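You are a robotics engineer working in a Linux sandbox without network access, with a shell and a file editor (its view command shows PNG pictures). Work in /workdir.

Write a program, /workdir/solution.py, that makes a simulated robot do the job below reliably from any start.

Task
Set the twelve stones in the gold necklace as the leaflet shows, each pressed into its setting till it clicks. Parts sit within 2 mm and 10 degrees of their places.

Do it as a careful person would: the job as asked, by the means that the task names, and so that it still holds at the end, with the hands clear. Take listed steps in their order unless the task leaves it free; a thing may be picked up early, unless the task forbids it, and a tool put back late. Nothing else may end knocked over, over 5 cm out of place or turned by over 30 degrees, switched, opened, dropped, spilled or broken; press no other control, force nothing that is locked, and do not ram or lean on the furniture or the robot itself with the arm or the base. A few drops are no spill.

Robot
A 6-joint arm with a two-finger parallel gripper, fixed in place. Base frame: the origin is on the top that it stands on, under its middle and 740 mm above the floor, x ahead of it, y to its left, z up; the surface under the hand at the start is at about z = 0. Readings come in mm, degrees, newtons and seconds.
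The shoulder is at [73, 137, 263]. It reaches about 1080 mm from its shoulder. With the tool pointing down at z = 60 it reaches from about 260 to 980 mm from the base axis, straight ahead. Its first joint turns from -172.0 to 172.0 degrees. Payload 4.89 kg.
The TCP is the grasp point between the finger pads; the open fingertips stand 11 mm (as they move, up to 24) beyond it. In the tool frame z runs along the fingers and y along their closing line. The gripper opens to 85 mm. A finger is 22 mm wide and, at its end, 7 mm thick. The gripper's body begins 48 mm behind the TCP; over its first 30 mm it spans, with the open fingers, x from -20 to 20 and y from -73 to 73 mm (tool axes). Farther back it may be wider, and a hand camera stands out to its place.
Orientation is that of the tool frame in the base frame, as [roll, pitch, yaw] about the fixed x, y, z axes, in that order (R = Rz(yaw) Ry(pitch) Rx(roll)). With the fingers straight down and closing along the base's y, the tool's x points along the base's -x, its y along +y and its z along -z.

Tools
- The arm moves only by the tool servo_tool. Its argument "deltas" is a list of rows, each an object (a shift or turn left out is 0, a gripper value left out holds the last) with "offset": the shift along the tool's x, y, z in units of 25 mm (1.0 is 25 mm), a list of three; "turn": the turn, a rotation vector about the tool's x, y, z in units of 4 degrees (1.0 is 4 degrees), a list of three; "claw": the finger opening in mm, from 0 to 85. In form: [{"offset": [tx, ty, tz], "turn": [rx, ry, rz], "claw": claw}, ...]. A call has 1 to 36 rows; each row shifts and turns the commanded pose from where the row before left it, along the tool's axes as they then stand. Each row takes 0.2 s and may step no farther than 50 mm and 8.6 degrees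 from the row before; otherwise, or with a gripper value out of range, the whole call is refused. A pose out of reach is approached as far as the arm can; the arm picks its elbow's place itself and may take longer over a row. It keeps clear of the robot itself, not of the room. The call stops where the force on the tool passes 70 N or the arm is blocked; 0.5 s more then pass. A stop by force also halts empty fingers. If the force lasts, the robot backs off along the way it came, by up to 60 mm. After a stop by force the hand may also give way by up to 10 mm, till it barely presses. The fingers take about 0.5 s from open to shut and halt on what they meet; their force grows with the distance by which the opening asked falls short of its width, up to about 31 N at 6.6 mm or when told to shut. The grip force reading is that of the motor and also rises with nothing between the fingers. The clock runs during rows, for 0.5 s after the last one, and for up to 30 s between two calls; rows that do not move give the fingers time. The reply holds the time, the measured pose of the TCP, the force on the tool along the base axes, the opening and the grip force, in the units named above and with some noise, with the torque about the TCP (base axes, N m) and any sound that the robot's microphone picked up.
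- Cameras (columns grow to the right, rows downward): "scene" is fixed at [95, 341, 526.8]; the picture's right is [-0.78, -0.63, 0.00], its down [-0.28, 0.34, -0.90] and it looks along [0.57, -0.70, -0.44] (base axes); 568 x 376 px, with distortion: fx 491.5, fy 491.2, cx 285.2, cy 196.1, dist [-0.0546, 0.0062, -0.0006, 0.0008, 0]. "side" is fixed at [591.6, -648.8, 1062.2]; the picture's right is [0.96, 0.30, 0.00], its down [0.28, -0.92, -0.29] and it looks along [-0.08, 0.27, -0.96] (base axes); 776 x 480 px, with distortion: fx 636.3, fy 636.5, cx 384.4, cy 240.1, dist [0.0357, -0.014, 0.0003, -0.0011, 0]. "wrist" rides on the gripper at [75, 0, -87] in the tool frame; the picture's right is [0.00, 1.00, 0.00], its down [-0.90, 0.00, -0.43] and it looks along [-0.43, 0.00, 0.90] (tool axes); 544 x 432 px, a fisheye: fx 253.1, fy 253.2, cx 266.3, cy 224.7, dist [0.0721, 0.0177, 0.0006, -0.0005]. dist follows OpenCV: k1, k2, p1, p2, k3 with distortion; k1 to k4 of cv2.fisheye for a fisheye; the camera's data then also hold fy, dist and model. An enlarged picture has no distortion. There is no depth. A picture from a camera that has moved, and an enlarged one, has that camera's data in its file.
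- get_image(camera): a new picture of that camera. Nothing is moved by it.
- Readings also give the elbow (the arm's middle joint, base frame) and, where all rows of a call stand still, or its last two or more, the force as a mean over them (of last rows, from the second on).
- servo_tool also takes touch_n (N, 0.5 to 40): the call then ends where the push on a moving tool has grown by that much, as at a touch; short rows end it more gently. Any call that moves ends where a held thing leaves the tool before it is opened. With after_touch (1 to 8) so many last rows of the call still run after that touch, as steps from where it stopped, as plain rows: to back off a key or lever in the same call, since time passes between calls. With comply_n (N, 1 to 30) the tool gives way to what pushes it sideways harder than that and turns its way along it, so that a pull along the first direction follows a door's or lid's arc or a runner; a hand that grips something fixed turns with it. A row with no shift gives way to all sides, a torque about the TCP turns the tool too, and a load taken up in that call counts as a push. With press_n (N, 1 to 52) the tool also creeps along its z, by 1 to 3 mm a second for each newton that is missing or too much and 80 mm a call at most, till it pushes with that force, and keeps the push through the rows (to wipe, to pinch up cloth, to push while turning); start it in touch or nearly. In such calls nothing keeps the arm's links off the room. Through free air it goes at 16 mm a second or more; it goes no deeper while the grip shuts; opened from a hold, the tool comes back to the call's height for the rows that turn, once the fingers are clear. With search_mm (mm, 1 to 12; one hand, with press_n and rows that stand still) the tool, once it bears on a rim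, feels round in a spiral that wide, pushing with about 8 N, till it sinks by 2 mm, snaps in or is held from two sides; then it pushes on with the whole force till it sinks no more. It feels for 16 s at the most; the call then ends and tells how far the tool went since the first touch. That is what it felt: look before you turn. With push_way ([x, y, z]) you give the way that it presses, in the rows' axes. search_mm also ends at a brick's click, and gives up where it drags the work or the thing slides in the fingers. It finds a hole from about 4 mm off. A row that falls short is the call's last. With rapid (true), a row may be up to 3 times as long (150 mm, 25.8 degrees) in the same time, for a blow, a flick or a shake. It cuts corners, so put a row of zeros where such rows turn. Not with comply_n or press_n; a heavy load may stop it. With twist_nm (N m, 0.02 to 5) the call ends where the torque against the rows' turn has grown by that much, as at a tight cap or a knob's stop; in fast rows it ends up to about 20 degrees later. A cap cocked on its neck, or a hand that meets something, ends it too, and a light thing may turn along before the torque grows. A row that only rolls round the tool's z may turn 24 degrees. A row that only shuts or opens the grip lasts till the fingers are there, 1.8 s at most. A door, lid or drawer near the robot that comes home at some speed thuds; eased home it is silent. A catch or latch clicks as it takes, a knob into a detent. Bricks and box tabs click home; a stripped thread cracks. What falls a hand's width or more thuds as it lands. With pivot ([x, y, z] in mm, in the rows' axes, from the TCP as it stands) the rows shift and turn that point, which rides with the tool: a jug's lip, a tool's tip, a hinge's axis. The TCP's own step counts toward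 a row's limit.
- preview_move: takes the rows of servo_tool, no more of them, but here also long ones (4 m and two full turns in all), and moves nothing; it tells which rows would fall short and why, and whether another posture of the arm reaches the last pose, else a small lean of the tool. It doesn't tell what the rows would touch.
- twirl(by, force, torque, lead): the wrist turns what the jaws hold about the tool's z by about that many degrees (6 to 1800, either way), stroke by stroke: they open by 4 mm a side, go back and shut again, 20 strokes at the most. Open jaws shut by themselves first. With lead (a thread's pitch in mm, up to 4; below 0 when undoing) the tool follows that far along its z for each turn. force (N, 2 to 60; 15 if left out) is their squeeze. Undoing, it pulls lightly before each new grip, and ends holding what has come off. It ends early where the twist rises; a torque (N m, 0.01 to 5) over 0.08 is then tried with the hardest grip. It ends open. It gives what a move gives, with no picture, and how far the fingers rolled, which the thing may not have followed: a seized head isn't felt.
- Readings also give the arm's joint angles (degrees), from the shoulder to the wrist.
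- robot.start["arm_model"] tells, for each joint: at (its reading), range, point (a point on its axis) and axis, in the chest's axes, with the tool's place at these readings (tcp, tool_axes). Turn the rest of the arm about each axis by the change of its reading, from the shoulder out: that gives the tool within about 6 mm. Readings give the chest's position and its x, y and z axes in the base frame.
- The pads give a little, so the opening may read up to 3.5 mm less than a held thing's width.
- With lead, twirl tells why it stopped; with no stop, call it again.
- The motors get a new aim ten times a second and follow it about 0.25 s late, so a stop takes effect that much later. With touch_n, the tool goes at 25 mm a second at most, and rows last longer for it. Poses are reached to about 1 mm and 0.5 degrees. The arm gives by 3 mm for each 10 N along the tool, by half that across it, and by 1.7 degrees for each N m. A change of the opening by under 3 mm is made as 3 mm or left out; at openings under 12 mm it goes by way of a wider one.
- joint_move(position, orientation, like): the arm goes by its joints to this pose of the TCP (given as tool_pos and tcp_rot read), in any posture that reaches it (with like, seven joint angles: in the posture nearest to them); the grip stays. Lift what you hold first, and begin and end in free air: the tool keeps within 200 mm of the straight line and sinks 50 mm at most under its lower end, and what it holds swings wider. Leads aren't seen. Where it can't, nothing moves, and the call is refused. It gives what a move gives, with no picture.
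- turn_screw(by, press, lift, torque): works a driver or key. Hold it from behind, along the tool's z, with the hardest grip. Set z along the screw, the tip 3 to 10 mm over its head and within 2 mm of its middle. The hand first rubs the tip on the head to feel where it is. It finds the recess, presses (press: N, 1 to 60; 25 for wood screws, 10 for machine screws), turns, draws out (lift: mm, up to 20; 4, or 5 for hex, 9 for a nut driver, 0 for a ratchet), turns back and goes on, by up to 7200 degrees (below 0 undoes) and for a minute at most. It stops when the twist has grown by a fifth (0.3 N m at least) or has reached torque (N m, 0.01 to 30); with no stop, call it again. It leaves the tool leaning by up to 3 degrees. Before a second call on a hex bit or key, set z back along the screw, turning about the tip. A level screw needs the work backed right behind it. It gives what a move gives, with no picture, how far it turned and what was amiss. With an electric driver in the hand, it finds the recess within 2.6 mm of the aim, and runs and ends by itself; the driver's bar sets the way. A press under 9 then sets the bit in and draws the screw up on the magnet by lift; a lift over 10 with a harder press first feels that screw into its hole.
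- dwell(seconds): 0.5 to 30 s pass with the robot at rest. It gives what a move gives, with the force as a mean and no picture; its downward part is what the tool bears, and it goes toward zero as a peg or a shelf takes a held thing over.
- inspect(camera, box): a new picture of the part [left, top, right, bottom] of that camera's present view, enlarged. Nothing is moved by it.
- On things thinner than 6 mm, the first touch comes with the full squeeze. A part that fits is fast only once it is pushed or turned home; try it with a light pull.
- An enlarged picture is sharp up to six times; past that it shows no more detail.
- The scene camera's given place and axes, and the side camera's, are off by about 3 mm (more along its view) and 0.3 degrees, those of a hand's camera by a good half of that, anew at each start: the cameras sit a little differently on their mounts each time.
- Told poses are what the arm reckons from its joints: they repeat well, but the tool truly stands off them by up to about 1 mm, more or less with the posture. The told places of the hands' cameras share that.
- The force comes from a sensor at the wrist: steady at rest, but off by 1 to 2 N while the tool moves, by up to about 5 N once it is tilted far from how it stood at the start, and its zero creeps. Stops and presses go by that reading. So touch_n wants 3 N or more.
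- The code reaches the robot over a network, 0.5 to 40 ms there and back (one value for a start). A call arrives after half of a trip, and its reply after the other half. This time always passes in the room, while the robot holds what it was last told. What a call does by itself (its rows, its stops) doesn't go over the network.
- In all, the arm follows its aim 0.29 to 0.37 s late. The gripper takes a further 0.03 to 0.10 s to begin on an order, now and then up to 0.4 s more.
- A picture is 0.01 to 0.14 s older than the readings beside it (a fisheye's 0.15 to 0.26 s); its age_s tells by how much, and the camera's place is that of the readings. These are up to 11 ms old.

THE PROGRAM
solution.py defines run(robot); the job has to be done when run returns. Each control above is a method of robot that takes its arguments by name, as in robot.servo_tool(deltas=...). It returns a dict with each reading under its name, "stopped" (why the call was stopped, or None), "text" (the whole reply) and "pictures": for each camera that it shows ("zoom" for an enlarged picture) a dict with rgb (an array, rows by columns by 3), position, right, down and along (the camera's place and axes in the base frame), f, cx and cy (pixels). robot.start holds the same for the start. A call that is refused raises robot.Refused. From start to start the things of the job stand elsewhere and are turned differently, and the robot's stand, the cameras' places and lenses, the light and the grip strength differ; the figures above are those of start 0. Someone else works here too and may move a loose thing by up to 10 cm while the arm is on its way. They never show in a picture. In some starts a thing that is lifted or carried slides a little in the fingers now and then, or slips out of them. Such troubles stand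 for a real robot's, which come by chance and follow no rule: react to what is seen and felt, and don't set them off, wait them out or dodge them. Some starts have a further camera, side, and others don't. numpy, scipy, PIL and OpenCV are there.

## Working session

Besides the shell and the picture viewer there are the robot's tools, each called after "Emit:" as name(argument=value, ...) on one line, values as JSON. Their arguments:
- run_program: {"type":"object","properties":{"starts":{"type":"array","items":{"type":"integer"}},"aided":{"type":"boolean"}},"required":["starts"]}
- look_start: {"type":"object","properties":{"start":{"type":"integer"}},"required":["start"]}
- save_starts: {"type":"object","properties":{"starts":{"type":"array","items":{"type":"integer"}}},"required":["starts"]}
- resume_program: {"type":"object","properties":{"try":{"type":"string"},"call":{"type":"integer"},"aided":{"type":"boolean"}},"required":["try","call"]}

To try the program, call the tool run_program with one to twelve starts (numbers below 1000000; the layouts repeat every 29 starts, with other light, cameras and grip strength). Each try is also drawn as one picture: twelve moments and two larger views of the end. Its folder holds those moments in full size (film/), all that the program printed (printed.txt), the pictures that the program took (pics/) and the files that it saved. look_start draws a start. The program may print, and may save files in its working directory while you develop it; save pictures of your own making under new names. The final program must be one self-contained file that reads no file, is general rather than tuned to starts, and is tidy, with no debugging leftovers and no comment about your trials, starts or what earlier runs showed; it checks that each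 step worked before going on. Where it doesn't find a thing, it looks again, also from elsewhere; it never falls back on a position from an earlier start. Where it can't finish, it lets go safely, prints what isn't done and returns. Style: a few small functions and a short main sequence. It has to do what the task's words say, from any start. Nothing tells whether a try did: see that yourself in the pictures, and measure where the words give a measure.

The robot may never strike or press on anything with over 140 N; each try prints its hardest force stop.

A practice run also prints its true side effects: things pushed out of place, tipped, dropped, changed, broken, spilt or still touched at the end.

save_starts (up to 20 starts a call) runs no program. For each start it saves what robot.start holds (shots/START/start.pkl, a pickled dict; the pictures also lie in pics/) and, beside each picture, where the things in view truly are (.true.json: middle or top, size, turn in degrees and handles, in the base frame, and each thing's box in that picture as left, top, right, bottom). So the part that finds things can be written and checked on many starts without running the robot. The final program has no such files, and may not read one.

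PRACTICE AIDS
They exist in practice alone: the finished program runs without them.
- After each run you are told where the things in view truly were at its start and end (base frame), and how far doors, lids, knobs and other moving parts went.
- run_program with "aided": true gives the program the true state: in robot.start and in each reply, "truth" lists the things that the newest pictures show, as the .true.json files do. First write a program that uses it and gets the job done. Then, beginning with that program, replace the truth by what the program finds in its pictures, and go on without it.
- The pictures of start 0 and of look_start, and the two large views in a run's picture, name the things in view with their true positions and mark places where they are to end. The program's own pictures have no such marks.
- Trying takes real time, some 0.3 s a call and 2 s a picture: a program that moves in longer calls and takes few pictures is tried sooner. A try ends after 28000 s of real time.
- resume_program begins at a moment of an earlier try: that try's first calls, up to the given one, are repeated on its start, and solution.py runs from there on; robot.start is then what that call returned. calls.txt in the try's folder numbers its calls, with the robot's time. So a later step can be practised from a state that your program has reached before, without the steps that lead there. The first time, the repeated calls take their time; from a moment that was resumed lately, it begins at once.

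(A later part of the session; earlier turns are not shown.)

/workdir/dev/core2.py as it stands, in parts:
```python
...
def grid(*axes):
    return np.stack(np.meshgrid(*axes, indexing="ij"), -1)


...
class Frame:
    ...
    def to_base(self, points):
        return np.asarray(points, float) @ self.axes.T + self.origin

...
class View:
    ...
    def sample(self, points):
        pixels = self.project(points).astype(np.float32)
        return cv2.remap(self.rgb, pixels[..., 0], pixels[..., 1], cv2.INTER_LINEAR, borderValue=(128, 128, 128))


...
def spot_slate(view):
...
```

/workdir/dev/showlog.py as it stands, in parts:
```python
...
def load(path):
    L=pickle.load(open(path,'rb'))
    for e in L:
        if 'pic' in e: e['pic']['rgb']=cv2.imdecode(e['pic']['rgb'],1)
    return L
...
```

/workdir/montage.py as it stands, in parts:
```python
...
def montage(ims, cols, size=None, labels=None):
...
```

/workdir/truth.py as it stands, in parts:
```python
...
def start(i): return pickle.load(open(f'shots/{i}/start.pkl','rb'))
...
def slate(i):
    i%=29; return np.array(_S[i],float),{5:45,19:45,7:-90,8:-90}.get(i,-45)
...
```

```bash
cd /workdir && cat dev/main3.py && cat dev/fit1.py && cat dev/surv1.py
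```

```text
import pickle
LOG = []
TESTS = [("search", (0, 0)), ("plain", (0, 0)), ("search", (1.5, 0)), ("search", (0, 2)), ("plain", (0.8, 0)), ("search", (-2, 2)), ("plain", (0, 1.2)),
         ("search", (-2.5, 0)), ("search", (1.5, -1.5)), ("plain", (-1, 0)), ("search", (0, -3)), ("search", (0, 0))]
TRUTH = {}
def kind_of(t):
    return next((k for k in WIDTH if k in t["name"]), None) if ("stone" in t["name"] or "button" in t["name"]) else None
def log(hand, tag, view, **kw):
    p = dict(view.picture); p["rgb"] = cv2.imencode(".png", p["rgb"])[1]
    LOG.append(dict(tag=tag, pic=p, pos=hand.pos, axes=hand.axes, mount=hand.mount, width=hand.reply["grip_width"], truth=hand.seen.get("truth"), **kw))
def say(hand, *a):
    r = hand.reply
    print(*a, "| t", r["time"], "err", (hand.pos - hand.pose.pos).round(1), "z", r["tool_pos"][2], "F", r["contact_force"], "w", r["grip_width"], r["grasp_force"], (r["stopped"] or "")[:230], r.get("heard", ""), [k for k in r if "reach" in k])
def stones_in(truth):
    return [(kind_of(t), at_height(t["centre"], t["foot_top_z"][0]), t["yaw"] - 90, t["tilt"]) for t in truth if kind_of(t)]

def run(robot):
    try:
        work(robot)
    finally:
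        pickle.dump(LOG, open("log.pkl", "wb"))

def travel(hand, slate, goal, claw=None):
    here, gate = front_of(hand.pose, slate), front_of(goal, slate)
    for pose in (here, gate, goal):
        if np.linalg.norm(pose.pos - hand.pose.pos) > 0.01 or pose is gate:
            if not hand.move(*pose, claw=claw):
                say(hand, "STOPPED ON THE WAY"); print(hand.reply["text"])
                view = hand.look(hand.pos, 135); log(hand, "stopped", view); print(stones_in(hand.seen["truth"]))
                hand.move(*pose, claw=claw)

def work(robot):
    hand = Hand(robot)
    score, slate = max((spot_slate(View(p)) for p in robot.start["pictures"].values()), key=lambda s: s[0])
    view = look_down(hand, slate.to_base((0, 0, 0))); log(hand, "slate", view)
    score, slate = spot_slate(view)
    look = hand.look
    def look2(*a):
        v = look(*a); log(hand, "cal", v); return v
    hand.look = look2
    slate = measure_slate(hand, slate)
    hand.look = look
    leaflet = find_leaflet(hand, slate)
    LOG.append(dict(tag="frames", slate=(*slate.origin[:2], slate.yaw), leaflet=(*leaflet.origin[:2], leaflet.yaw), start={k: robot.start[k] for k in ("tool_pos", "truth")}))
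    stones = {}
    for u, v in ((280, 120), (280, -190), (0, -230), (-280, -190), (-280, 120)):
        view = look_down(hand, slate.to_base((u, v, 0))); log(hand, "survey", view); say(hand, "survey", hand.pose.lean)
        for s in stones_in(hand.seen["truth"]): stones[tuple(s[1][:2])] = s
    stones = list(stones.values())
    print(len(stones), "stones")
    hand.move(slate.to_base((-100, -60, HIGH_Z)), slate.yaw - 90, 0)
    for n, (kind, *uv) in enumerate(PLAN):
        seat = slate.to_base((*uv, FLOOR_Z))
        mine = [s for s in stones if s[0] == kind]
        if not mine: print("no", kind); continue
        stone = min(mine, key=lambda s: np.linalg.norm(s[1] - seat)); stones = [s for s in stones if s is not stone]
        for attempt in range(4):
            cost, grasp, opening, park = plan_grasp(kind, stone[1], stone[2], slate, leaflet, [s[1] for s in stones]) if stone[1][2] < 5 else (0, grasp_pose(stone[1], slate.yaw - 90 - wrap(slate.yaw - 90 - stone[2], PERIOD[kind]), 0), WIDTH[kind] + 10, False)
            print("==", n, kind, slate.from_base(stone[1]).round(), "cost", round(cost), "turn", round(wrap(grasp.yaw - slate.yaw + 90)), "lean", grasp.lean, park)
            travel(hand, slate, grasp._replace(pos=at_height(grasp.pos, CARRY_Z)), opening)
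            view = hand.look(stone[1] + (0, 0, 6), 60); log(hand, "close", view, kind=kind, place=stone[1])
            now = min((s for s in stones_in(hand.seen["truth"]) if s[0] == kind), key=lambda s: np.linalg.norm(s[1] - stone[1]), default=None)
            if now is None or np.linalg.norm(now[1] - stone[1]) > 3:
                print("MOVED", now)
                travel(hand, slate, front_of(hand.pose, slate))
                view = look_down(hand, stone[1]); log(hand, "survey", view)
                stone = min((s for s in stones_in(hand.seen["truth"]) if s[0] == kind and s[1][2] < 16.5 and all(np.linalg.norm(s[1] - o[1]) > 3 for o in stones)), key=lambda s: np.linalg.norm(s[1] - stone[1]))
                hand.move(slate.to_base((-100, -60, HIGH_Z)), slate.yaw - 90, 0)
                continue
            hand.move(grasp.pos, step=5, touch_n=8); say(hand, "down")
            hand.grip(0); say(hand, "grip")
            held = (stone[1] - hand.pos) @ hand.axes
            hand.move(at_height(grasp.pos, CARRY_Z), step=20); say(hand, "lift")
            if park:
                spot = slate.to_base((*PARKING, SLATE_Z))
                drop = grasp_pose(spot, slate.yaw - 160, grasp.lean)
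                travel(hand, slate, drop._replace(pos=at_height(drop.pos, CARRY_Z + 10))); say(hand, "carry")
                view = hand.look(hand.pos + hand.axes @ held, 45); log(hand, "heldlean", view, kind=kind)
                hand.move(drop.pos - (0, 0, 3), step=3, touch_n=4); say(hand, "parked")
                hand.grip(opening)
                hand.move(at_height(drop.pos, CARRY_Z + 10))
                view = hand.look(spot, 60); log(hand, "parked", view, kind=kind)
                stone = min((s for s in stones_in(hand.seen["truth"]) if s[0] == kind), key=lambda s: np.linalg.norm(s[1] - spot)); print(stone)
                stone = (kind, at_height(stone[1], SLATE_Z), stone[2])
                continue
            above = seat - tool_axes(slate.yaw - 90, 0) @ held
            travel(hand, slate, Pose(at_height(above + slate.axes[:, 1] * 10, CARRY_Z), slate.yaw - 90, 0)); say(hand, "carry")
            view = hand.look(hand.pos + hand.axes @ (5, 0, 24), 48); log(hand, "held", view, kind=kind, n=n)
            fl = find_floors(view, slate); print("floor", {int(k): ((p - slate.to_base((*SETTINGS[k], FLOOR_Z))) @ slate.axes).round(2) for k, p in fl.items()})
            t = min(stones_in(hand.seen["truth"]), key=lambda s: np.linalg.norm(s[1] - hand.pos), default=None)
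            if hand.reply["grip_width"] < 8:
                print("LOST")
                view = look_down(hand, seat); log(hand, "survey", view); print(stones_in(hand.seen["truth"]))
                view = look_down(hand, stone[1]); log(hand, "survey", view); print(stones_in(hand.seen["truth"]))
                hand.move(slate.to_base((-100, -60, HIGH_Z)), slate.yaw - 90, 0)
                break
            now = (t[1] - hand.pos) @ hand.axes; print("held", held.round(1), now.round(1), "tilt", t[3], "yaw", wrap(t[2] - slate.yaw + 90, PERIOD[kind]))
            if np.abs(now - held).max() > 1.5: above = seat - tool_axes(slate.yaw - 90, 0) @ now; print("SLID")
            if n in fl:
                shift = at_height(fl[n] - seat, 0); above = above + shift; seat = seat + shift
            hand.move(above + (0, 0, 7))
            fix = at_height(hand.pose.pos - hand.pos, 0)
            hand.move(above + fix - (0, 0, 1), step=1.5, touch_n=5); say(hand, "touch", (hand.pos - above).round(1))
            hand.send([{"offset": [0, 0, 0]}] * 4, press_n=20, search_mm=4); say(hand, "search", (hand.pos - above).round(1))
            snapped = hand.reply.get("heard")
            hand.grip(WIDTH[kind] + 8); say(hand, "open")
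            hand.move(at_height(above + slate.axes[:, 1] * 0, CARRY_Z)); say(hand, "up")
            view = hand.look(seat + (0, 0, 6), 60); log(hand, "set", view, kind=kind, place=seat, snapped=snapped)
            if not snapped:
                top = seat + (0, 0, 13 + 24.1)
                hand.move(top + (0, 0, 8), claw=0)
                hand.grip(0)
                for depth in (8, 11, 14, 17, 19):
                    hand.move(top - (0, 0, depth), step=3); say(hand, "top", depth, (hand.pos - top).round(1))
                    if hand.reply.get("heard"): break
                hand.move(at_height(hand.pose.pos, CARRY_Z)); say(hand, "up")
            break
    view = look_down(hand, slate.to_base((0, 0, 0))); log(hand, "end", view)
    print("\n" * 1500)
    for s in []: print(s[0], slate.from_base(s[1]).round(1), wrap(s[2] - slate.yaw + 90).round(), s[3])
from core2 import *
SHAPE = dict(red="oval", purple="oval", blue="round", white="round", green="square", orange="square")
HUE = dict(red=355, orange=25, green=145, blue=222, purple=272)
_A = np.radians(np.arange(0, 360, 22.5))
OUTLINE = dict(round=9 * np.c_[np.cos(_A), np.sin(_A)], oval=np.c_[11.5 * np.cos(_A), 7.5 * np.sin(_A)],
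               square=np.array([(8.5, 6.4), (6.4, 8.5), (-6.4, 8.5), (-8.5, 6.4), (-8.5, -6.4), (-6.4, -8.5), (6.4, -8.5), (8.5, -6.4)]))
P = dict(band=3.5, girdle=8.5, top=12.5, scale=0.55, p1=9.3, p2=11.3, s2=0.85, p3=12.5, s3=0.5, eps=6, blur=1.2)
STEP = 0.2

def edge_field(image):
    image = cv2.GaussianBlur(np.float32(image), (0, 0), P['blur'])
    gx, gy = (np.atleast_3d(g) for g in np.gradient(image, axis=(0, 1)))
    field = np.dstack([(gx**2 - gy**2).sum(-1), (2 * gx * gy).sum(-1)])
    return field / (np.linalg.norm(field, axis=-1, keepdims=True) + P['eps'])

def sketch(view, kind, place, yaw):
    rings = [(1, 0), (1, P['band'])] + ([(1, P['p1']), (P['s2'], P['p2']), (P['s3'], P['p3'])] if kind == "white" else [(1, P['girdle']), (P['scale'], P['top'])])
    points = place + np.array([at_height(OUTLINE[SHAPE[kind]] * s, z) for s, z in rings]) @ spin(yaw).T
    flat = view.eye + (points - view.eye) * (place[2] + 6 - view.eye[2]) / (points[..., 2:] - view.eye[2]) - place
    pixels = np.int32((flat[..., 1::-1] / STEP + 90) * 16)
    image = np.zeros((181, 181), np.uint8)
    for first, shade in ((0, 20), (1, 40), (3, 40 if kind == "white" else 50)):
        cv2.fillConvexPoly(image, cv2.convexHull(pixels[first:].reshape(-1, 2)), shade, cv2.LINE_8, 4)
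    return image

def fit_stone(view, kind, place, yaws, reach=6):
    n = 90 + int(reach / STEP)
    picture = view.sample(place + at_height(grid(*[np.arange(-n, n + 1) * STEP] * 2), 6))
    edges, best = edge_field(picture), (-1,)
    for yaw in yaws:
        drawn = sketch(view, kind, place, yaw)
        pattern = edge_field(drawn)
        score = cv2.matchTemplate(edges, pattern, cv2.TM_CCORR) / np.linalg.norm(pattern, axis=-1).sum()
        i, j = np.unravel_index(score.argmax(), score.shape)
        if score[i, j] > best[0]:
            best = score[i, j], place + (np.array([i, j, n - 90]) - n + 90) * STEP, yaw, drawn, picture[i:i + 181, j:j + 181]
    return best
from fit1 import *
import fit1
HUES = dict(red=(355, 15), orange=(23, 11), green=(145, 25), blue=(222, 17), purple=(272, 20))
KINDS = [*HUES, "white"]
def edge_field(image, eps=6, blur=1.0):
    image = cv2.GaussianBlur(np.float32(image), (0, 0), blur)
    gx, gy = (np.atleast_3d(g) for g in np.gradient(image, axis=(0, 1)))
    field = np.dstack([(gx**2 - gy**2).sum(-1), (2 * gx * gy).sum(-1)])
    return field / (np.linalg.norm(field, axis=-1, keepdims=True) + eps)
def colour_of(pixels):
    h, s, v = hsv(pixels[None])
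    shares = {kind: np.mean((np.abs(wrap(h - hue)) < span) & (s > 0.3)) for kind, (hue, span) in HUES.items()}
    shares["white"] = 0.25 * np.mean(s < 0.2)
    return max(shares, key=shares.get), max(shares.values())
def roundness(rgb, eps=30):
    r = np.linalg.norm(grid(*[np.arange(-15, 16)] * 2), axis=-1)
    ring = edge_field(r * 50) * ((r > 6.5) & (r < 12.5))[..., None]
    edges = edge_field(rgb, eps)
    return sum(cv2.filter2D(edges[..., k], -1, np.float32(ring[..., k])) for k in (0, 1)) / np.linalg.norm(ring, axis=-1).sum()
def likeness(rgb): return rgb, roundness(rgb)
def peaks(x, level):
    rgb, best = x; out = []
    for i, j in np.argwhere((best > level) & (best == cv2.dilate(best, disc(25)))):
        k, share = colour_of(cv2.getRectSubPix(rgb, (17, 17), (float(j), float(i)))[disc(17) > 0])
        out.append((k if share > 0.15 else "other", i, j, best[i, j]))
    return out
```

```bash
cd /workdir && cat dev/t_surv2.py dev/t_fit.py dev/showlog.py dev/mkset.py dev/pr.sh; ls runs/011_start7; head -c 5000 runs/011_start7/printed.txt
```

```text
import sys,glob,re,pickle; sys.path[:0]=['/workdir','/workdir/dev']
from surv1 import *; from showlog import load; from montage import montage; import fit1
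P.update(scale=0.57,p1=8.5,s2=0.83)
def kind_of(t): return next((k for k in WIDTH if k in t["name"]), None)
def band(b):
    h,s,v=hsv(b[4][b[3]==20][None]) if (b[3]==20).any() else (np.zeros(1),)*3
    return np.mean((h>22)&(h<65)&(s>0.3))
R={}; seen=set()
for f in [f for f in sorted(glob.glob('runs/0*/log.pkl')) if f>'runs/008']:
    L=load(f); fr=[e for e in L if e['tag']=='frames']; n=re.search(r'start(\d+)',f)[1]
    if not fr or n in seen: continue
    seen.add(n); known={}
    for e in L:
        for t in e.get('truth') or []:
            if 'bead' in t['name']: known[tuple(t['centre'])]=t
    for e in [e for e in L if e['tag']=='survey'][:5]:
        v=View(e['pic'],e['mount'])
        for t in [t for t in e['truth'] if 'bead' not in t['name']]+list(known.values()):
            k=kind_of(t); c=at_height(t['centre'],0); px=v.project(c)
            if not k or not ((px>25)&(px<(520,470))).all(): continue
            g=c+at_height(grid(*[np.arange(-25,26.)]*2),8); rgb=v.sample(g); sc=roundness(rgb); i,j=np.unravel_index(sc[19:32,19:32].argmax(),(13,13)); i+=19;j+=19
            if sc[i,j]<0.5: continue
            val=rgb[i-6:i+7,j-6:j+7].max(-1)[disc(13)>0]
            b=fit_stone(v,k,at_height(g[i,j],0),np.arange(0,PERIOD[k],5.0),4)
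            R.setdefault(t['name'],[]).append((val.min()/np.median(val),b[0],band(b),np.linalg.norm(b[1]-c),abs(wrap(b[2]-t['yaw']+90,PERIOD[k]))))
np.set_printoptions(suppress=True,precision=2,linewidth=200)
for k,r in R.items():
    r=np.array(r); print(f"{k:22s}",len(r),*[f"{nm} {np.percentile(r[:,i],[0,5,50,100])}" for i,nm in enumerate(('hole','fit','band','err','yaw'))])
from t_fit import D,view
for tag in('close','parked','set','held'):
    r=[]
    for d in D:
        if d['tag']==tag:
            b=fit_stone(view(d),d['kind'],d['place'],[d['yaw']],4); r.append((b[0],band(b),colour_of(b[4][b[3]>20])[0]==d['kind'],colour_of(b[4][b[3]>20])[1]))
    print(tag,*[np.percentile(np.array(r)[:,i],[0,5,50]) for i in range(4)])
import sys,pickle,time; sys.path[:0]=['/workdir','/workdir/dev']
from fit1 import *; from montage import montage
D=pickle.load(open('tmp/set.pkl','rb'))
def view(d): return View({**d['pic'],'rgb':cv2.imdecode(d['pic']['rgb'],1)},d['mount'])
def overlay(b):
    im=cv2.resize(b[4],None,fx=2,fy=2)[...,::-1].copy(); m=cv2.resize(b[3],None,fx=2,fy=2,interpolation=0); im[cv2.Canny(m,5,10)>0]=(255,255,0); return im
if __name__=='__main__':
  rng=np.random.default_rng(0); ims=[];labs=[]
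  for tag in ('close','parked','set','held'):
    for kind in WIDTH:
        R=[]
        for d in D:
            if d['tag']==tag and d['kind']==kind:
                yaws=np.arange(0,PERIOD[kind],2.0) if tag in('close','parked') else [d['yaw']]
                b=fit_stone(view(d),kind,d['place']+(*rng.uniform(-2,2,2),0),yaws)
                e=(b[1]-d['place'])@d['axes']; R.append((b[0],e[0],e[1],wrap(b[2]-d['yaw'],PERIOD[kind])))
                if np.hypot(*e[:2])>1.8 or abs(R[-1][3])>3 or len(R)==1: ims.append(overlay(b)); labs.append(f"{tag} {d['src']} {b[0]:.2f} {e[0]:.1f} {e[1]:.1f}")
        R=np.array(R)
        if len(R): print(tag,kind,len(R),'score min/med',R[:,0].min().round(2),np.median(R[:,0]).round(2),'mean',R[:,1:].mean(0).round(2),'sd',R[:,1:].std(0).round(2),'max',abs(R[:,1:]).max(0).round(1))
  cv2.imwrite('tmp/m.png',montage(ims[:40],8,(240,240),labs))
import sys,pickle,cv2,numpy as np
sys.path.insert(0,'/workdir')
from montage import montage
def load(path):
    L=pickle.load(open(path,'rb'))
    for e in L:
        if 'pic' in e: e['pic']['rgb']=cv2.imdecode(e['pic']['rgb'],1)
    return L
if __name__=='__main__':
    L=load(sys.argv[1]); tags=sys.argv[2].split(','); size=int(sys.argv[3]); cols=int(sys.argv[4])
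    E=[(i,e) for i,e in enumerate(L) if e['tag'] in tags]
    if len(sys.argv)>5: E=E[int(sys.argv[5]):int(sys.argv[6])]
    cv2.imwrite('tmp/m.png',montage([e['pic']['rgb'][...,::-1] for i,e in E],cols,(size,size),[f"{i} {e['tag']}" for i,e in E]))
import sys,glob,re,pickle; sys.path[:0]=['/workdir','/workdir/dev']
from core2 import *
def kind_of(t):
    return next((k for k in WIDTH if k in t["name"]), None) if ("stone" in t["name"] or "button" in t["name"]) else None
D=[]
for f in [f for f in sorted(glob.glob('runs/0*/log.pkl')) if f>'runs/008']:
    L=pickle.load(open(f,'rb')); fr=[e for e in L if e['tag']=='frames']
    if not fr or 'start37' in f: continue
    for i,e in enumerate(L):
        if e['tag'] in('close','held','set','parked','heldlean'):
            T=[t for t in e['truth'] if kind_of(t)==e['kind']]
            ref=e.get('place',e['pos'])
            t=min(T,key=lambda t:np.linalg.norm(np.array(t['centre'])-ref),default=None)
            if t is None or np.linalg.norm(np.array(t['centre'])-ref)>(60 if e['tag']!='close' else 9) or np.linalg.norm(np.array(t['centre'][:2])-e['pos'][:2])>30: continue
            z=t['foot_top_z'][0]; z={16:15.5,18:17.3,19:18.5}.get(z,z) if e['tag'] not in('held','heldlean') else z-0.3
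            D.append(dict(tag=e['tag'],kind=e['kind'],pic=e['pic'],mount=e['mount'],pos=e['pos'],axes=e['axes'],place=np.array([*t['centre'][:2],z]),yaw=t['yaw']-90,src=f"{f[5:-8]}:{i}"))
pickle.dump(D,open('tmp/set.pkl','wb'))
import collections; print(collections.Counter(d['tag'] for d in D))
#!/bin/bash
sed 's/the force on the tool changed by as much as was asked; the commanded pose now lies on the row.s line, as far along as the tool got/TOUCH/; s/the commanded pose is now the measured one/CM/; s/stopped in row/row/; s/it sank and bears again, or is held from two sides/SANK/' "$@" | cut -c1-260
calls.txt
film
film.png
log.pkl
pics
printed.txt
solution.py
cal 36 [ 2.6980e+02 -6.3029e+02  2.7015e+02  3.9000e-01 -1.2100e+00 -5.5300e+00
 -5.0000e-02  4.0000e-02  1.0000e-02] 0.24
leaflet [ -1.5 180.5  -0.6] 70.0
survey 15.0 | t 26.0 err [-0.3  0.4  0.4] z 300.4 F [0.2, -0.4, 0.7] w 85.3 0.1   []
survey 10.0 | t 28.5 err [-0.6  0.5  0.2] z 300.2 F [0.5, -0.5, 0.3] w 85.3 0.2   []
survey 0.0 | t 30.7 err [ 0.3  1.2 -0.1] z 299.9 F [-0.4, 0.1, 0.0] w 85.3 0.0   []
survey 0.0 | t 32.9 err [ -7.9 -60.6  -0.1] z 299.9 F [-0.6, 0.2, 0.7] w 85.3 0.1   ['out of reach, approached as far as the arm can']
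survey 0.0 | t 35.4 err [ -7.8 -54.2  -0.1] z 299.9 F [-0.4, 0.3, 0.2] w 85.3 0.2   []
12 stones
== 0 red [-262.    8.    0.] cost 5 turn -46 lean 0 False
down | t 43.2 err [ -7.4 -56.2   0. ] z 32.4 F [-0.5, 0.7, 1.2] w 25.2 0.2 stopped in row 9: the force on the tool changed by as much as was asked; the commanded pose now lies on the row's line, as far along as the tool got  []
grip | t 44.7 err [ -7.  -56.8   4. ] z 36.4 F [-0.3, 2.8, 11.5] w 0.0 16.1   []
lift | t 45.7 err [0. 0. 0.] z 67.0 F [-0.6, 0.5, 0.1] w 0.0 19.3 stopped in row 3: the held thing left the tool; the commanded pose is now the measured one  []
carry | t 48.1 err [-0.   0.  -0.3] z 67.7 F [-0.5, 0.4, 0.5] w 0.0 19.1   []
floor {4: array([ 0.46,  0.57, -0.  ])}
LOST
[('white', array([ 267., -421.,    0.]), 46.0, 0), ('green', array([ 180., -414.,    0.]), -36.0, 0), ('blue', array([ 178., -780.,    0.]), 57.0, 0), ('red', array([ 277., -368.,    0.]), -46.0, 0), ('blue', array([ 127., -735.,    0.]), -113.0, 0), ('green', array([ 277., -814.,    0.]), 16.0, 0), ('white', array([ 401., -780.,    0.]), -230.0, 0), ('white', array([ 436., -887.,    0.]), -167.0, 0), ('purple', array([ 432., -368.,    0.]), 2.0, 0), ('orange', array([ 232., -476.,    0.]), -253.0, 0), ('purple', array([ 106., -632.,    0.]), 89.0, 0), ('white', array([  85., -818.,    0.]), 78.0, 0)]
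[('white', array([ 267., -421.,    0.]), 46.0, 0), ('green', array([ 180., -414.,    0.]), -36.0, 0), ('blue', array([ 178., -780.,    0.]), 57.0, 0), ('red', array([ 277., -368.,    0.]), -46.0, 0), ('blue', array([ 127., -735.,    0.]), -113.0, 0), ('green', array([ 277., -814.,    0.]), 16.0, 0), ('white', array([ 401., -780.,    0.]), -230.0, 0), ('white', array([ 436., -887.,    0.]), -167.0, 0), ('purple', array([ 432., -368.,    0.]), 2.0, 0), ('orange', array([ 232., -476.,    0.]), -253.0, 0), ('purple', array([ 106., -632.,    0.]), 89.0, 0), ('white', array([  85., -818.,    0.]), 78.0, 0)]
== 1 blue [ 104. -143.    0.] cost 0 turn 2 lean 0 False
down | t 64.5 err [-0.3 -0.1  0. ] z 28.5 F [-0.5, 0.7, 0.4] w 28.3 0.2   []
grip | t 65.8 err [-0.3 -0.1  0. ] z 28.5 F [-0.4, 0.7, 0.5] w 17.9 26.3   []
lift | t 67.1 err [ 0.1 -0.4  0.2] z 68.2 F [-0.2, 0.4, 0.2] w 17.9 25.8   []
carry | t 69.0 err [-0.4  0.2  0.4] z 68.4 F [-0.6, 0.5, 0.4] w 17.9 25.3   []
floor {1: array([ 0.07,  0.66, -0.  ])}
held [-0.4  0.1 28.5] [-0.5 -0.5 28.4] tilt 0 yaw -0.147337948019981
touch [ 0.  -0.1  1.7] | t 72.5 err [-0.  -0.1  0. ] z 47.4 F [-0.6, 0.6, 1.0] w 17.9 25.8 stopped in row 7: the force on the tool changed by as much as was asked; the commanded pose now lies on the row's line, as far along as the tool got  []
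search [-0.6  0.7  0.2] | t 79.0 err [0. 0. 0.] z 45.9 F [-0.1, 0.1, 2.0] w 17.9 26.2 stopped in row 4: it sank and bears again, or is held from two sides; the commanded pose is now the measured one snap []
open | t 80.3 err [0. 0. 0.] z 45.9 F [-0.5, 0.7, 0.8] w 26.5 0.0   []
up | t 81.4 err [-0.1 -0.   0.1] z 68.1 F [-0.6, 1.1, 0.2] w 26.5 0.0   []
== 2 blue [149. -92.   0.] cost 0 turn 2 lean 0 False
down | t 86.0 err [0.  0.  0.6] z 29.1 F [-0.5, 0.3, 0.8] w 26.5 0.0   []
grip | t 87.3 err [0.1 0.  0.6] z 29.1 F [-0.1, 0.8, 0.6] w 17.7 25.8   []
lift | t 88.6 err [0.2 0.  0.5] z 68.5 F [-0.1, 0.7, 0.3] w 17.7 26.2   []
carry | t 90.3 err [0.  0.2 0.5] z 68.5 F [-0.6, 0.5, 0.4] w 17.7 25.4   []
floor {2: array([-0.25,  0.38, -0.  ])}
held [ 0.3  0.1 29.1] [ 0.8 -0.1 28.5] tilt 0 yaw -0.147337948019981
touch [0.1 0.1 1.4] | t 94.0 err [0.3 0.1 0. ] z 47.7 F [-0.4, 0.6, 1.5] w 17.7 25.5 stopped in row 7: the force on the tool changed by as much as was asked; the commanded pose now lies on the row's line, as far along as the tool got  []
search [-0.5  0.6  1.4] | t 100.5 err [0. 0. 0.] z 47.7 F [-0.6, 1.0, 2.6] w 17.7 25.8 stopped in row 4: it sank and bears again, or is held from two sides; the commanded pose is now the measured one  []
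open | t 101.8 err [0. 0. 0.] z 47.7 F [-0.4, 0.7, 0.6] w 26.8 0.0   []
up | t 102.9 err [-0.  -0.6 -0.5] z 67.5 F [-0.2, 0.8, 0.5] w 26.8 0.0   []
top 8 [-0.1 -0.2  0.8] | t 107.3 err [-0.1 -0.2  8.8] z 55.1 F [-1.6, 8.9, 21.5] w 0.0 15.8   []
top 11 [-0.1 -0.1  0.7] | t 108.6 err [-0.1 -0.1 11.7] z 55.0 F [-1.8, 11.2, 28.3] w 0.0 16.0   []
top 14 [-0.1 -0.1  0.6] | t 110.0 err [-0.1 -0.1 14.6] z 54.9 F [-2.3, 13.8, 35.1] w 0.0 15.7   []
top 17 [-0.1  0.1  0.5] | t 111.3 err [-0.1  0.1 17.5] z 54.8 F [-
```

View /workdir/start0/pics/000_side.png

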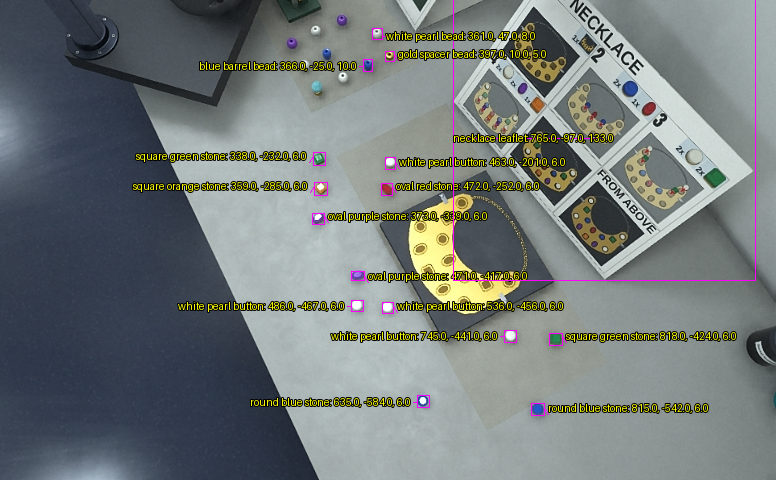

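View /workdir/start0/pics/000_scene.png

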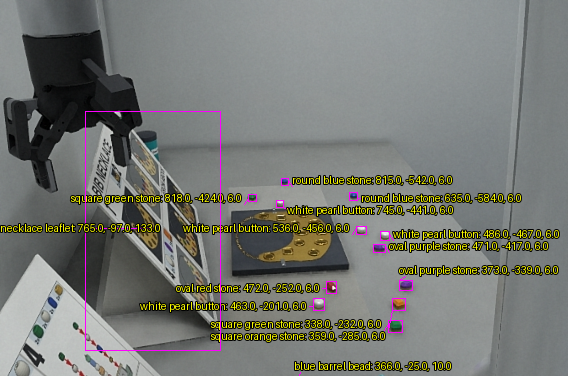

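```bash
cd /workdir && ls shots/3 shots/3/pics && python3 -c "
import json
t=json.load(open('shots/3/pics/000_scene.true.json'))
for x in (t if isinstance(t,list) else t.get('things',t)): print(x)
" | cut -c1-330; cat truth.py montage.py; cat dev/slates.py | head -40; sed -n 1,60p runs/011_start7/calls.txt | cut -c1-200
```

```text
shots/3:
pics
start.pkl

shots/3/pics:
000_scene.json
000_scene.png
000_scene.true.json
000_side.json
000_side.png
000_side.true.json
000_wrist.json
000_wrist.png
000_wrist.true.json
{'name': 'white pearl button', 'centre': [461.0, -225.0, 6.0], 'size': [18.0, 18.0, 13.0], 'yaw': 123.0, 'tilt': 0, 'foot_top_z': [0.0, 13.0], 'box': [236, 280, 247, 291]}
{'name': 'square green stone', 'centre': [450.0, -115.0, 6.0], 'size': [17.0, 17.0, 13.0], 'yaw': -65.0, 'tilt': 0, 'foot_top_z': [0.0, 13.0], 'box': [167, 284, 180, 297]}
{'name': 'round blue stone', 'centre': [820.0, -283.0, 6.0], 'size': [18.0, 18.0, 13.0], 'yaw': 47.0, 'tilt': 0, 'foot_top_z': [0.0, 13.0], 'box': [271, 186, 279, 193]}
{'name': 'oval red stone', 'centre': [557.0, -67.0, 6.0], 'size': [15.0, 23.0, 13.0], 'yaw': -86.0, 'tilt': 0, 'foot_top_z': [0.0, 13.0], 'box': [153, 248, 162, 259]}
{'name': 'round blue stone', 'centre': [633.0, -480.0, 6.0], 'size': [18.0, 18.0, 13.0], 'yaw': 65.0, 'tilt': 0, 'foot_top_z': [0.0, 13.0], 'box': [372, 226, 381, 235]}
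{'name': 'square green stone', 'centre': [596.0, -519.0, 6.0], 'size': [17.0, 17.0, 13.0], 'yaw': 111.0, 'tilt': 0, 'foot_top_z': [0.0, 13.0], 'box': [395, 235, 406, 246]}
{'name': 'white pearl button', 'centre': [781.0, -471.0, 6.0], 'size': [18.0, 18.0, 13.0], 'yaw': -165.0, 'tilt': 0, 'foot_top_z': [0.0, 13.0], 'box': [356, 193, 364, 200]}
{'name': 'white pearl button', 'centre': [812.0, -411.0, 6.0], 'size': [18.0, 18.0, 13.0], 'yaw': 101.0, 'tilt': 0, 'foot_top_z': [0.0, 13.0], 'box': [328, 187, 336, 194]}
{'name': 'oval purple stone', 'centre': [369.0, -238.0, 6.0], 'size': [15.0, 23.0, 13.0], 'yaw': -153.0, 'tilt': 0, 'foot_top_z': [0.0, 13.0], 'box': [239, 317, 255, 330]}
{'name': 'square orange stone', 'centre': [553.0, 5.0, 6.0], 'size': [17.0, 17.0, 13.0], 'yaw': -75.0, 'tilt': 0, 'foot_top_z': [0.0, 13.0], 'box': [112, 250, 123, 260]}
{'name': 'oval purple stone', 'centre': [511.0, -134.0, 6.0], 'size': [15.0, 23.0, 13.0], 'yaw': 41.0, 'tilt': 0, 'foot_top_z': [0.0, 13.0], 'box': [185, 263, 197, 274]}
{'name': 'white pearl button', 'centre': [947.0, -418.0, 6.0], 'size': [18.0, 18.0, 13.0], 'yaw': 55.0, 'tilt': 0, 'foot_top_z': [0.0, 13.0], 'box': [325, 164, 332, 170]}
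{'name': 'teal crystal drop', 'centre': [291.0, -31.0, 19.0], 'size': [20.0, 20.0, 37.0], 'yaw': 135.0, 'tilt': 0, 'foot_top_z': [0.0, 37.0], 'box': [80, 345, 97, 370]}
{'name': 'setting slate', 'centre': [636.0, -255.0, 10.0], 'size': [230.0, 215.0, 20.0], 'yaw': -45.0, 'tilt': 0, 'foot_top_z': [0.0, 21.0], 'box': [181, 191, 342, 280]}
{'name': 'white pearl bead', 'centre': [328.0, 9.0, 8.0], 'size': [18.0, 18.0, 15.0], 'yaw': 123.0, 'tilt': 0, 'foot_top_z': [0.0, 15.0], 'box': [63, 335, 78, 349]}
{'name': 'blue barrel bead', 'centre': [366.0, 46.0, 10.0], 'size': [17.0, 17.0, 20.0], 'yaw': 79.0, 'tilt': 0, 'foot_top_z': [0.0, 20.0], 'box': [48, 315, 61, 331]}
import json,glob,pickle,numpy as np
def things(i):
    T={}
    for f in glob.glob(f'shots/{i}/pics/*.true.json'):
        for t in json.load(open(f))['things']:
            T[(t['name'],tuple(t['centre']))]=t
    return list(T.values())
def stones(i): return [t for t in things(i) if 'stone' in t['name'] or 'button' in t['name']]
def start(i): return pickle.load(open(f'shots/{i}/start.pkl','rb'))
_S={0:(636,-325),1:(636,-255),2:(636,-325),3:(636,-255),4:(707,-325),5:(325,707),6:(636,-325),7:(270,-630),8:(270,-630),9:(707,-325),10:(707,-325),11:(636,-325),12:(672,-290),13:(707,-325),14:(707,-396),15:(601,-290),16:(636,-255),17:(636,-255),18:(672,-290),19:(255,636),20:(672,-290),21:(636,-325),22:(636,-255),23:(707,-325),24:(636,-255),25:(636,-325),26:(636,-325),27:(636,-255),28:(672,-290)}
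def slate(i):
    i%=29; return np.array(_S[i],float),{5:45,19:45,7:-90,8:-90}.get(i,-45)
def turn2(a): c,s=np.cos(np.radians(a)),np.sin(np.radians(a)); return np.array([[c,-s],[s,c]])
import cv2, numpy as np
def montage(ims, cols, size=None, labels=None):
    if size is None: size=(ims[0].shape[1], ims[0].shape[0])
    out=[]
    for i,im in enumerate(ims):
        if im.ndim==2: im=cv2.cvtColor(im,cv2.COLOR_GRAY2BGR)
        s=min(size[0]/im.shape[1], size[1]/im.shape[0])
        r=cv2.resize(im,(max(1,int(im.shape[1]*s)),max(1,int(im.shape[0]*s))),interpolation=cv2.INTER_AREA if s<1 else cv2.INTER_CUBIC)
        c=np.zeros((size[1],size[0],3),np.uint8); c[:r.shape[0],:r.shape[1]]=r
        if labels: cv2.putText(c,str(labels[i]),(3,14),0,0.5,(0,0,0),3); cv2.putText(c,str(labels[i]),(3,14),0,0.5,(0,255,255),1)
        out.append(c)
    while len(out)%cols: out.append(np.zeros_like(out[0]))
    return np.vstack([np.hstack(out[i:i+cols]) for i in range(0,len(out),cols)])
import sys; sys.path.insert(0,'.'); sys.path.insert(0,'dev')
from truth import *
import cv2,time
from scipy.spatial.transform import Rotation as Rot
SET=np.array([(-37.83,-24.45),(37.83,-24.45),(0,-33.86),(-80.25,38.35),(80.25,38.35),(-66.9,1.63),(66.9,1.63),(-76.1,-47.2),(76.1,-47.2),(-40.35,-67.2),(40.35,-67.2),(0,-74.1)])
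def project(p,X):
    d=X-p['position']; x,y,z=d@p['right'],d@p['down'],np.maximum(d@p['along'],1e-3)
    x,y=x/z,y/z; r2=x*x+y*y; k=p['dist']
    if p['model']=='fisheye':
        r=np.sqrt(r2)+1e-9; t=np.arctan(r); s=t*(1+k[0]*t**2+k[1]*t**4)/r
    else: s=np.where(r2<1.5,1+k[0]*r2+k[1]*r2**2,10)
    return np.stack([p['cx']+p['f']*x*s,p['cy']+p['f']*y*s],-1)
def turn2(a): c,s=np.cos(np.radians(a)),np.sin(np.radians(a)); return np.array([[c,-s],[s,c]])
def rough(p,step=5.0):
    g=np.arange(-1100,1100,step); X,Y=np.meshgrid(g,g)
    px=project(p,np.stack([X,Y,np.full_like(X,17)],-1)).astype(np.float32)
    im=cv2.remap(p['rgb'],px[...,0],px[...,1],cv2.INTER_LINEAR,borderValue=(128,128,128))
    h,s,v=cv2.split(cv2.cvtColor(im,cv2.COLOR_RGB2HSV))
    gold=((h>=13)&(h<=35)&(s>85)).astype(np.float32); dark=((v<0.7*np.median(p['rgb']))&(gold==0)).astype(np.float32)
    t=np.arange(-160,161,step); T=np.stack(np.meshgrid(t,t),-1); best=(-9,)
    for yaw in range(0,360,6):
        L=T@turn2(yaw); d=np.linalg.norm(L[:,:,None]-SET,axis=-1).min(-1)
        bib=(d<18).astype(np.float32); rest=((d>30)&(np.abs(L)<(112,105)).all(-1)).astype(np.float32)
        sc=cv2.filter2D(gold,-1,bib/bib.sum()-rest/rest.sum())+0.3*cv2.filter2D(dark,-1,rest/rest.sum())
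        _,m,_,loc=cv2.minMaxLoc(sc)
        if m>best[0]: best=(round(m,2),g[loc[0]],g[loc[1]],yaw)
    return best
if __name__=='__main__':
  for i in range(40):
    s=start(i); t=time.time()
    print(i,{k:tuple(map(float,rough(p))) for k,p in s['pictures'].items()},round(time.time()-t,1))
1 4.7 s servo_tool
2 8.0 s servo_tool
3 8.0 s inspect
4 12.5 s servo_tool
5 12.5 s inspect
6 15.2 s servo_tool
7 15.2 s inspect
8 19.3 s servo_tool
9 19.3 s inspect
10 22.3 s servo_tool
11 22.3 s get_image
12 26.0 s servo_tool
13 26.0 s inspect
14 28.5 s servo_tool
15 28.6 s inspect
16 30.7 s servo_tool
17 30.7 s inspect
18 32.9 s servo_tool
19 32.9 s inspect
20 35.4 s servo_tool
21 35.5 s inspect
22 38.2 s servo_tool
23 40.7 s servo_tool
24 40.8 s inspect
25 43.2 s servo_tool
26 44.7 s servo_tool
27 45.7 s servo_tool
28 48.1 s servo_tool
29 48.1 s inspect
30 50.3 s servo_tool
31 53.6 s servo_tool
32 53.6 s inspect
33 56.0 s servo_tool
34 56.0 s inspect
35 59.1 s servo_tool
36 61.9 s servo_tool
37 61.9 s inspect
38 64.5 s servo_tool
39 65.8 s servo_tool
40 67.1 s servo_tool
41 69.0 s servo_tool
42 69.0 s inspect
43 70.2 s servo_tool
44 72.5 s servo_tool
45 79.0 s servo_tool
46 80.3 s servo_tool
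47 81.4 s servo_tool
48 81.5 s inspect
49 83.4 s servo_tool
50 83.4 s inspect
51 86.0 s servo_tool
52 87.3 s servo_tool
53 88.6 s servo_tool
54 90.3 s servo_tool
55 90.3 s inspect
56 91.6 s servo_tool
57 94.0 s servo_tool
58 100.5 s servo_tool
59 101.8 s servo_tool
60 102.9 s servo_tool
```

```bash
cd /workdir && cat > dev/t_leaf.py <<'EOF'
import sys; sys.path[:0]=['/workdir','/workdir/dev']
from core2 import *; import truth; from montage import montage
ims=[];labs=[]
for i in range(40):
    s=truth.start(i)
    if 'side' not in s['pictures']: continue
    o,yaw=truth.slate(i); sl=Frame(*o,yaw+0)
    best=None
    v=View(s['pictures']['side'])
    g=grid(np.arange(300,-10,-1.0),np.arange(-230,230,1.0))
    pts=np.dstack([g[...,1],180+0.5*g[...,0],0.866*g[...,0]])
    sc,sl=spot_slate(v)
    ims.append(v.sample(sl.to_base(pts))[...,::-1]); labs.append(i)
cv2.imwrite('tmp/m.png',montage(ims[:20],4,(460,310),labs)); print(labs)
EOF
python3 dev/t_leaf.py
```

```text
[0, 1, 2, 3, 4, 5, 6, 7, 8, 9, 10, 11, 12, 13, 14, 15, 16, 17, 18, 19, 20, 21, 22, 23, 24, 25, 26, 27, 28, 29, 30, 31, 32, 33, 34, 35, 36, 37, 38, 39]
```

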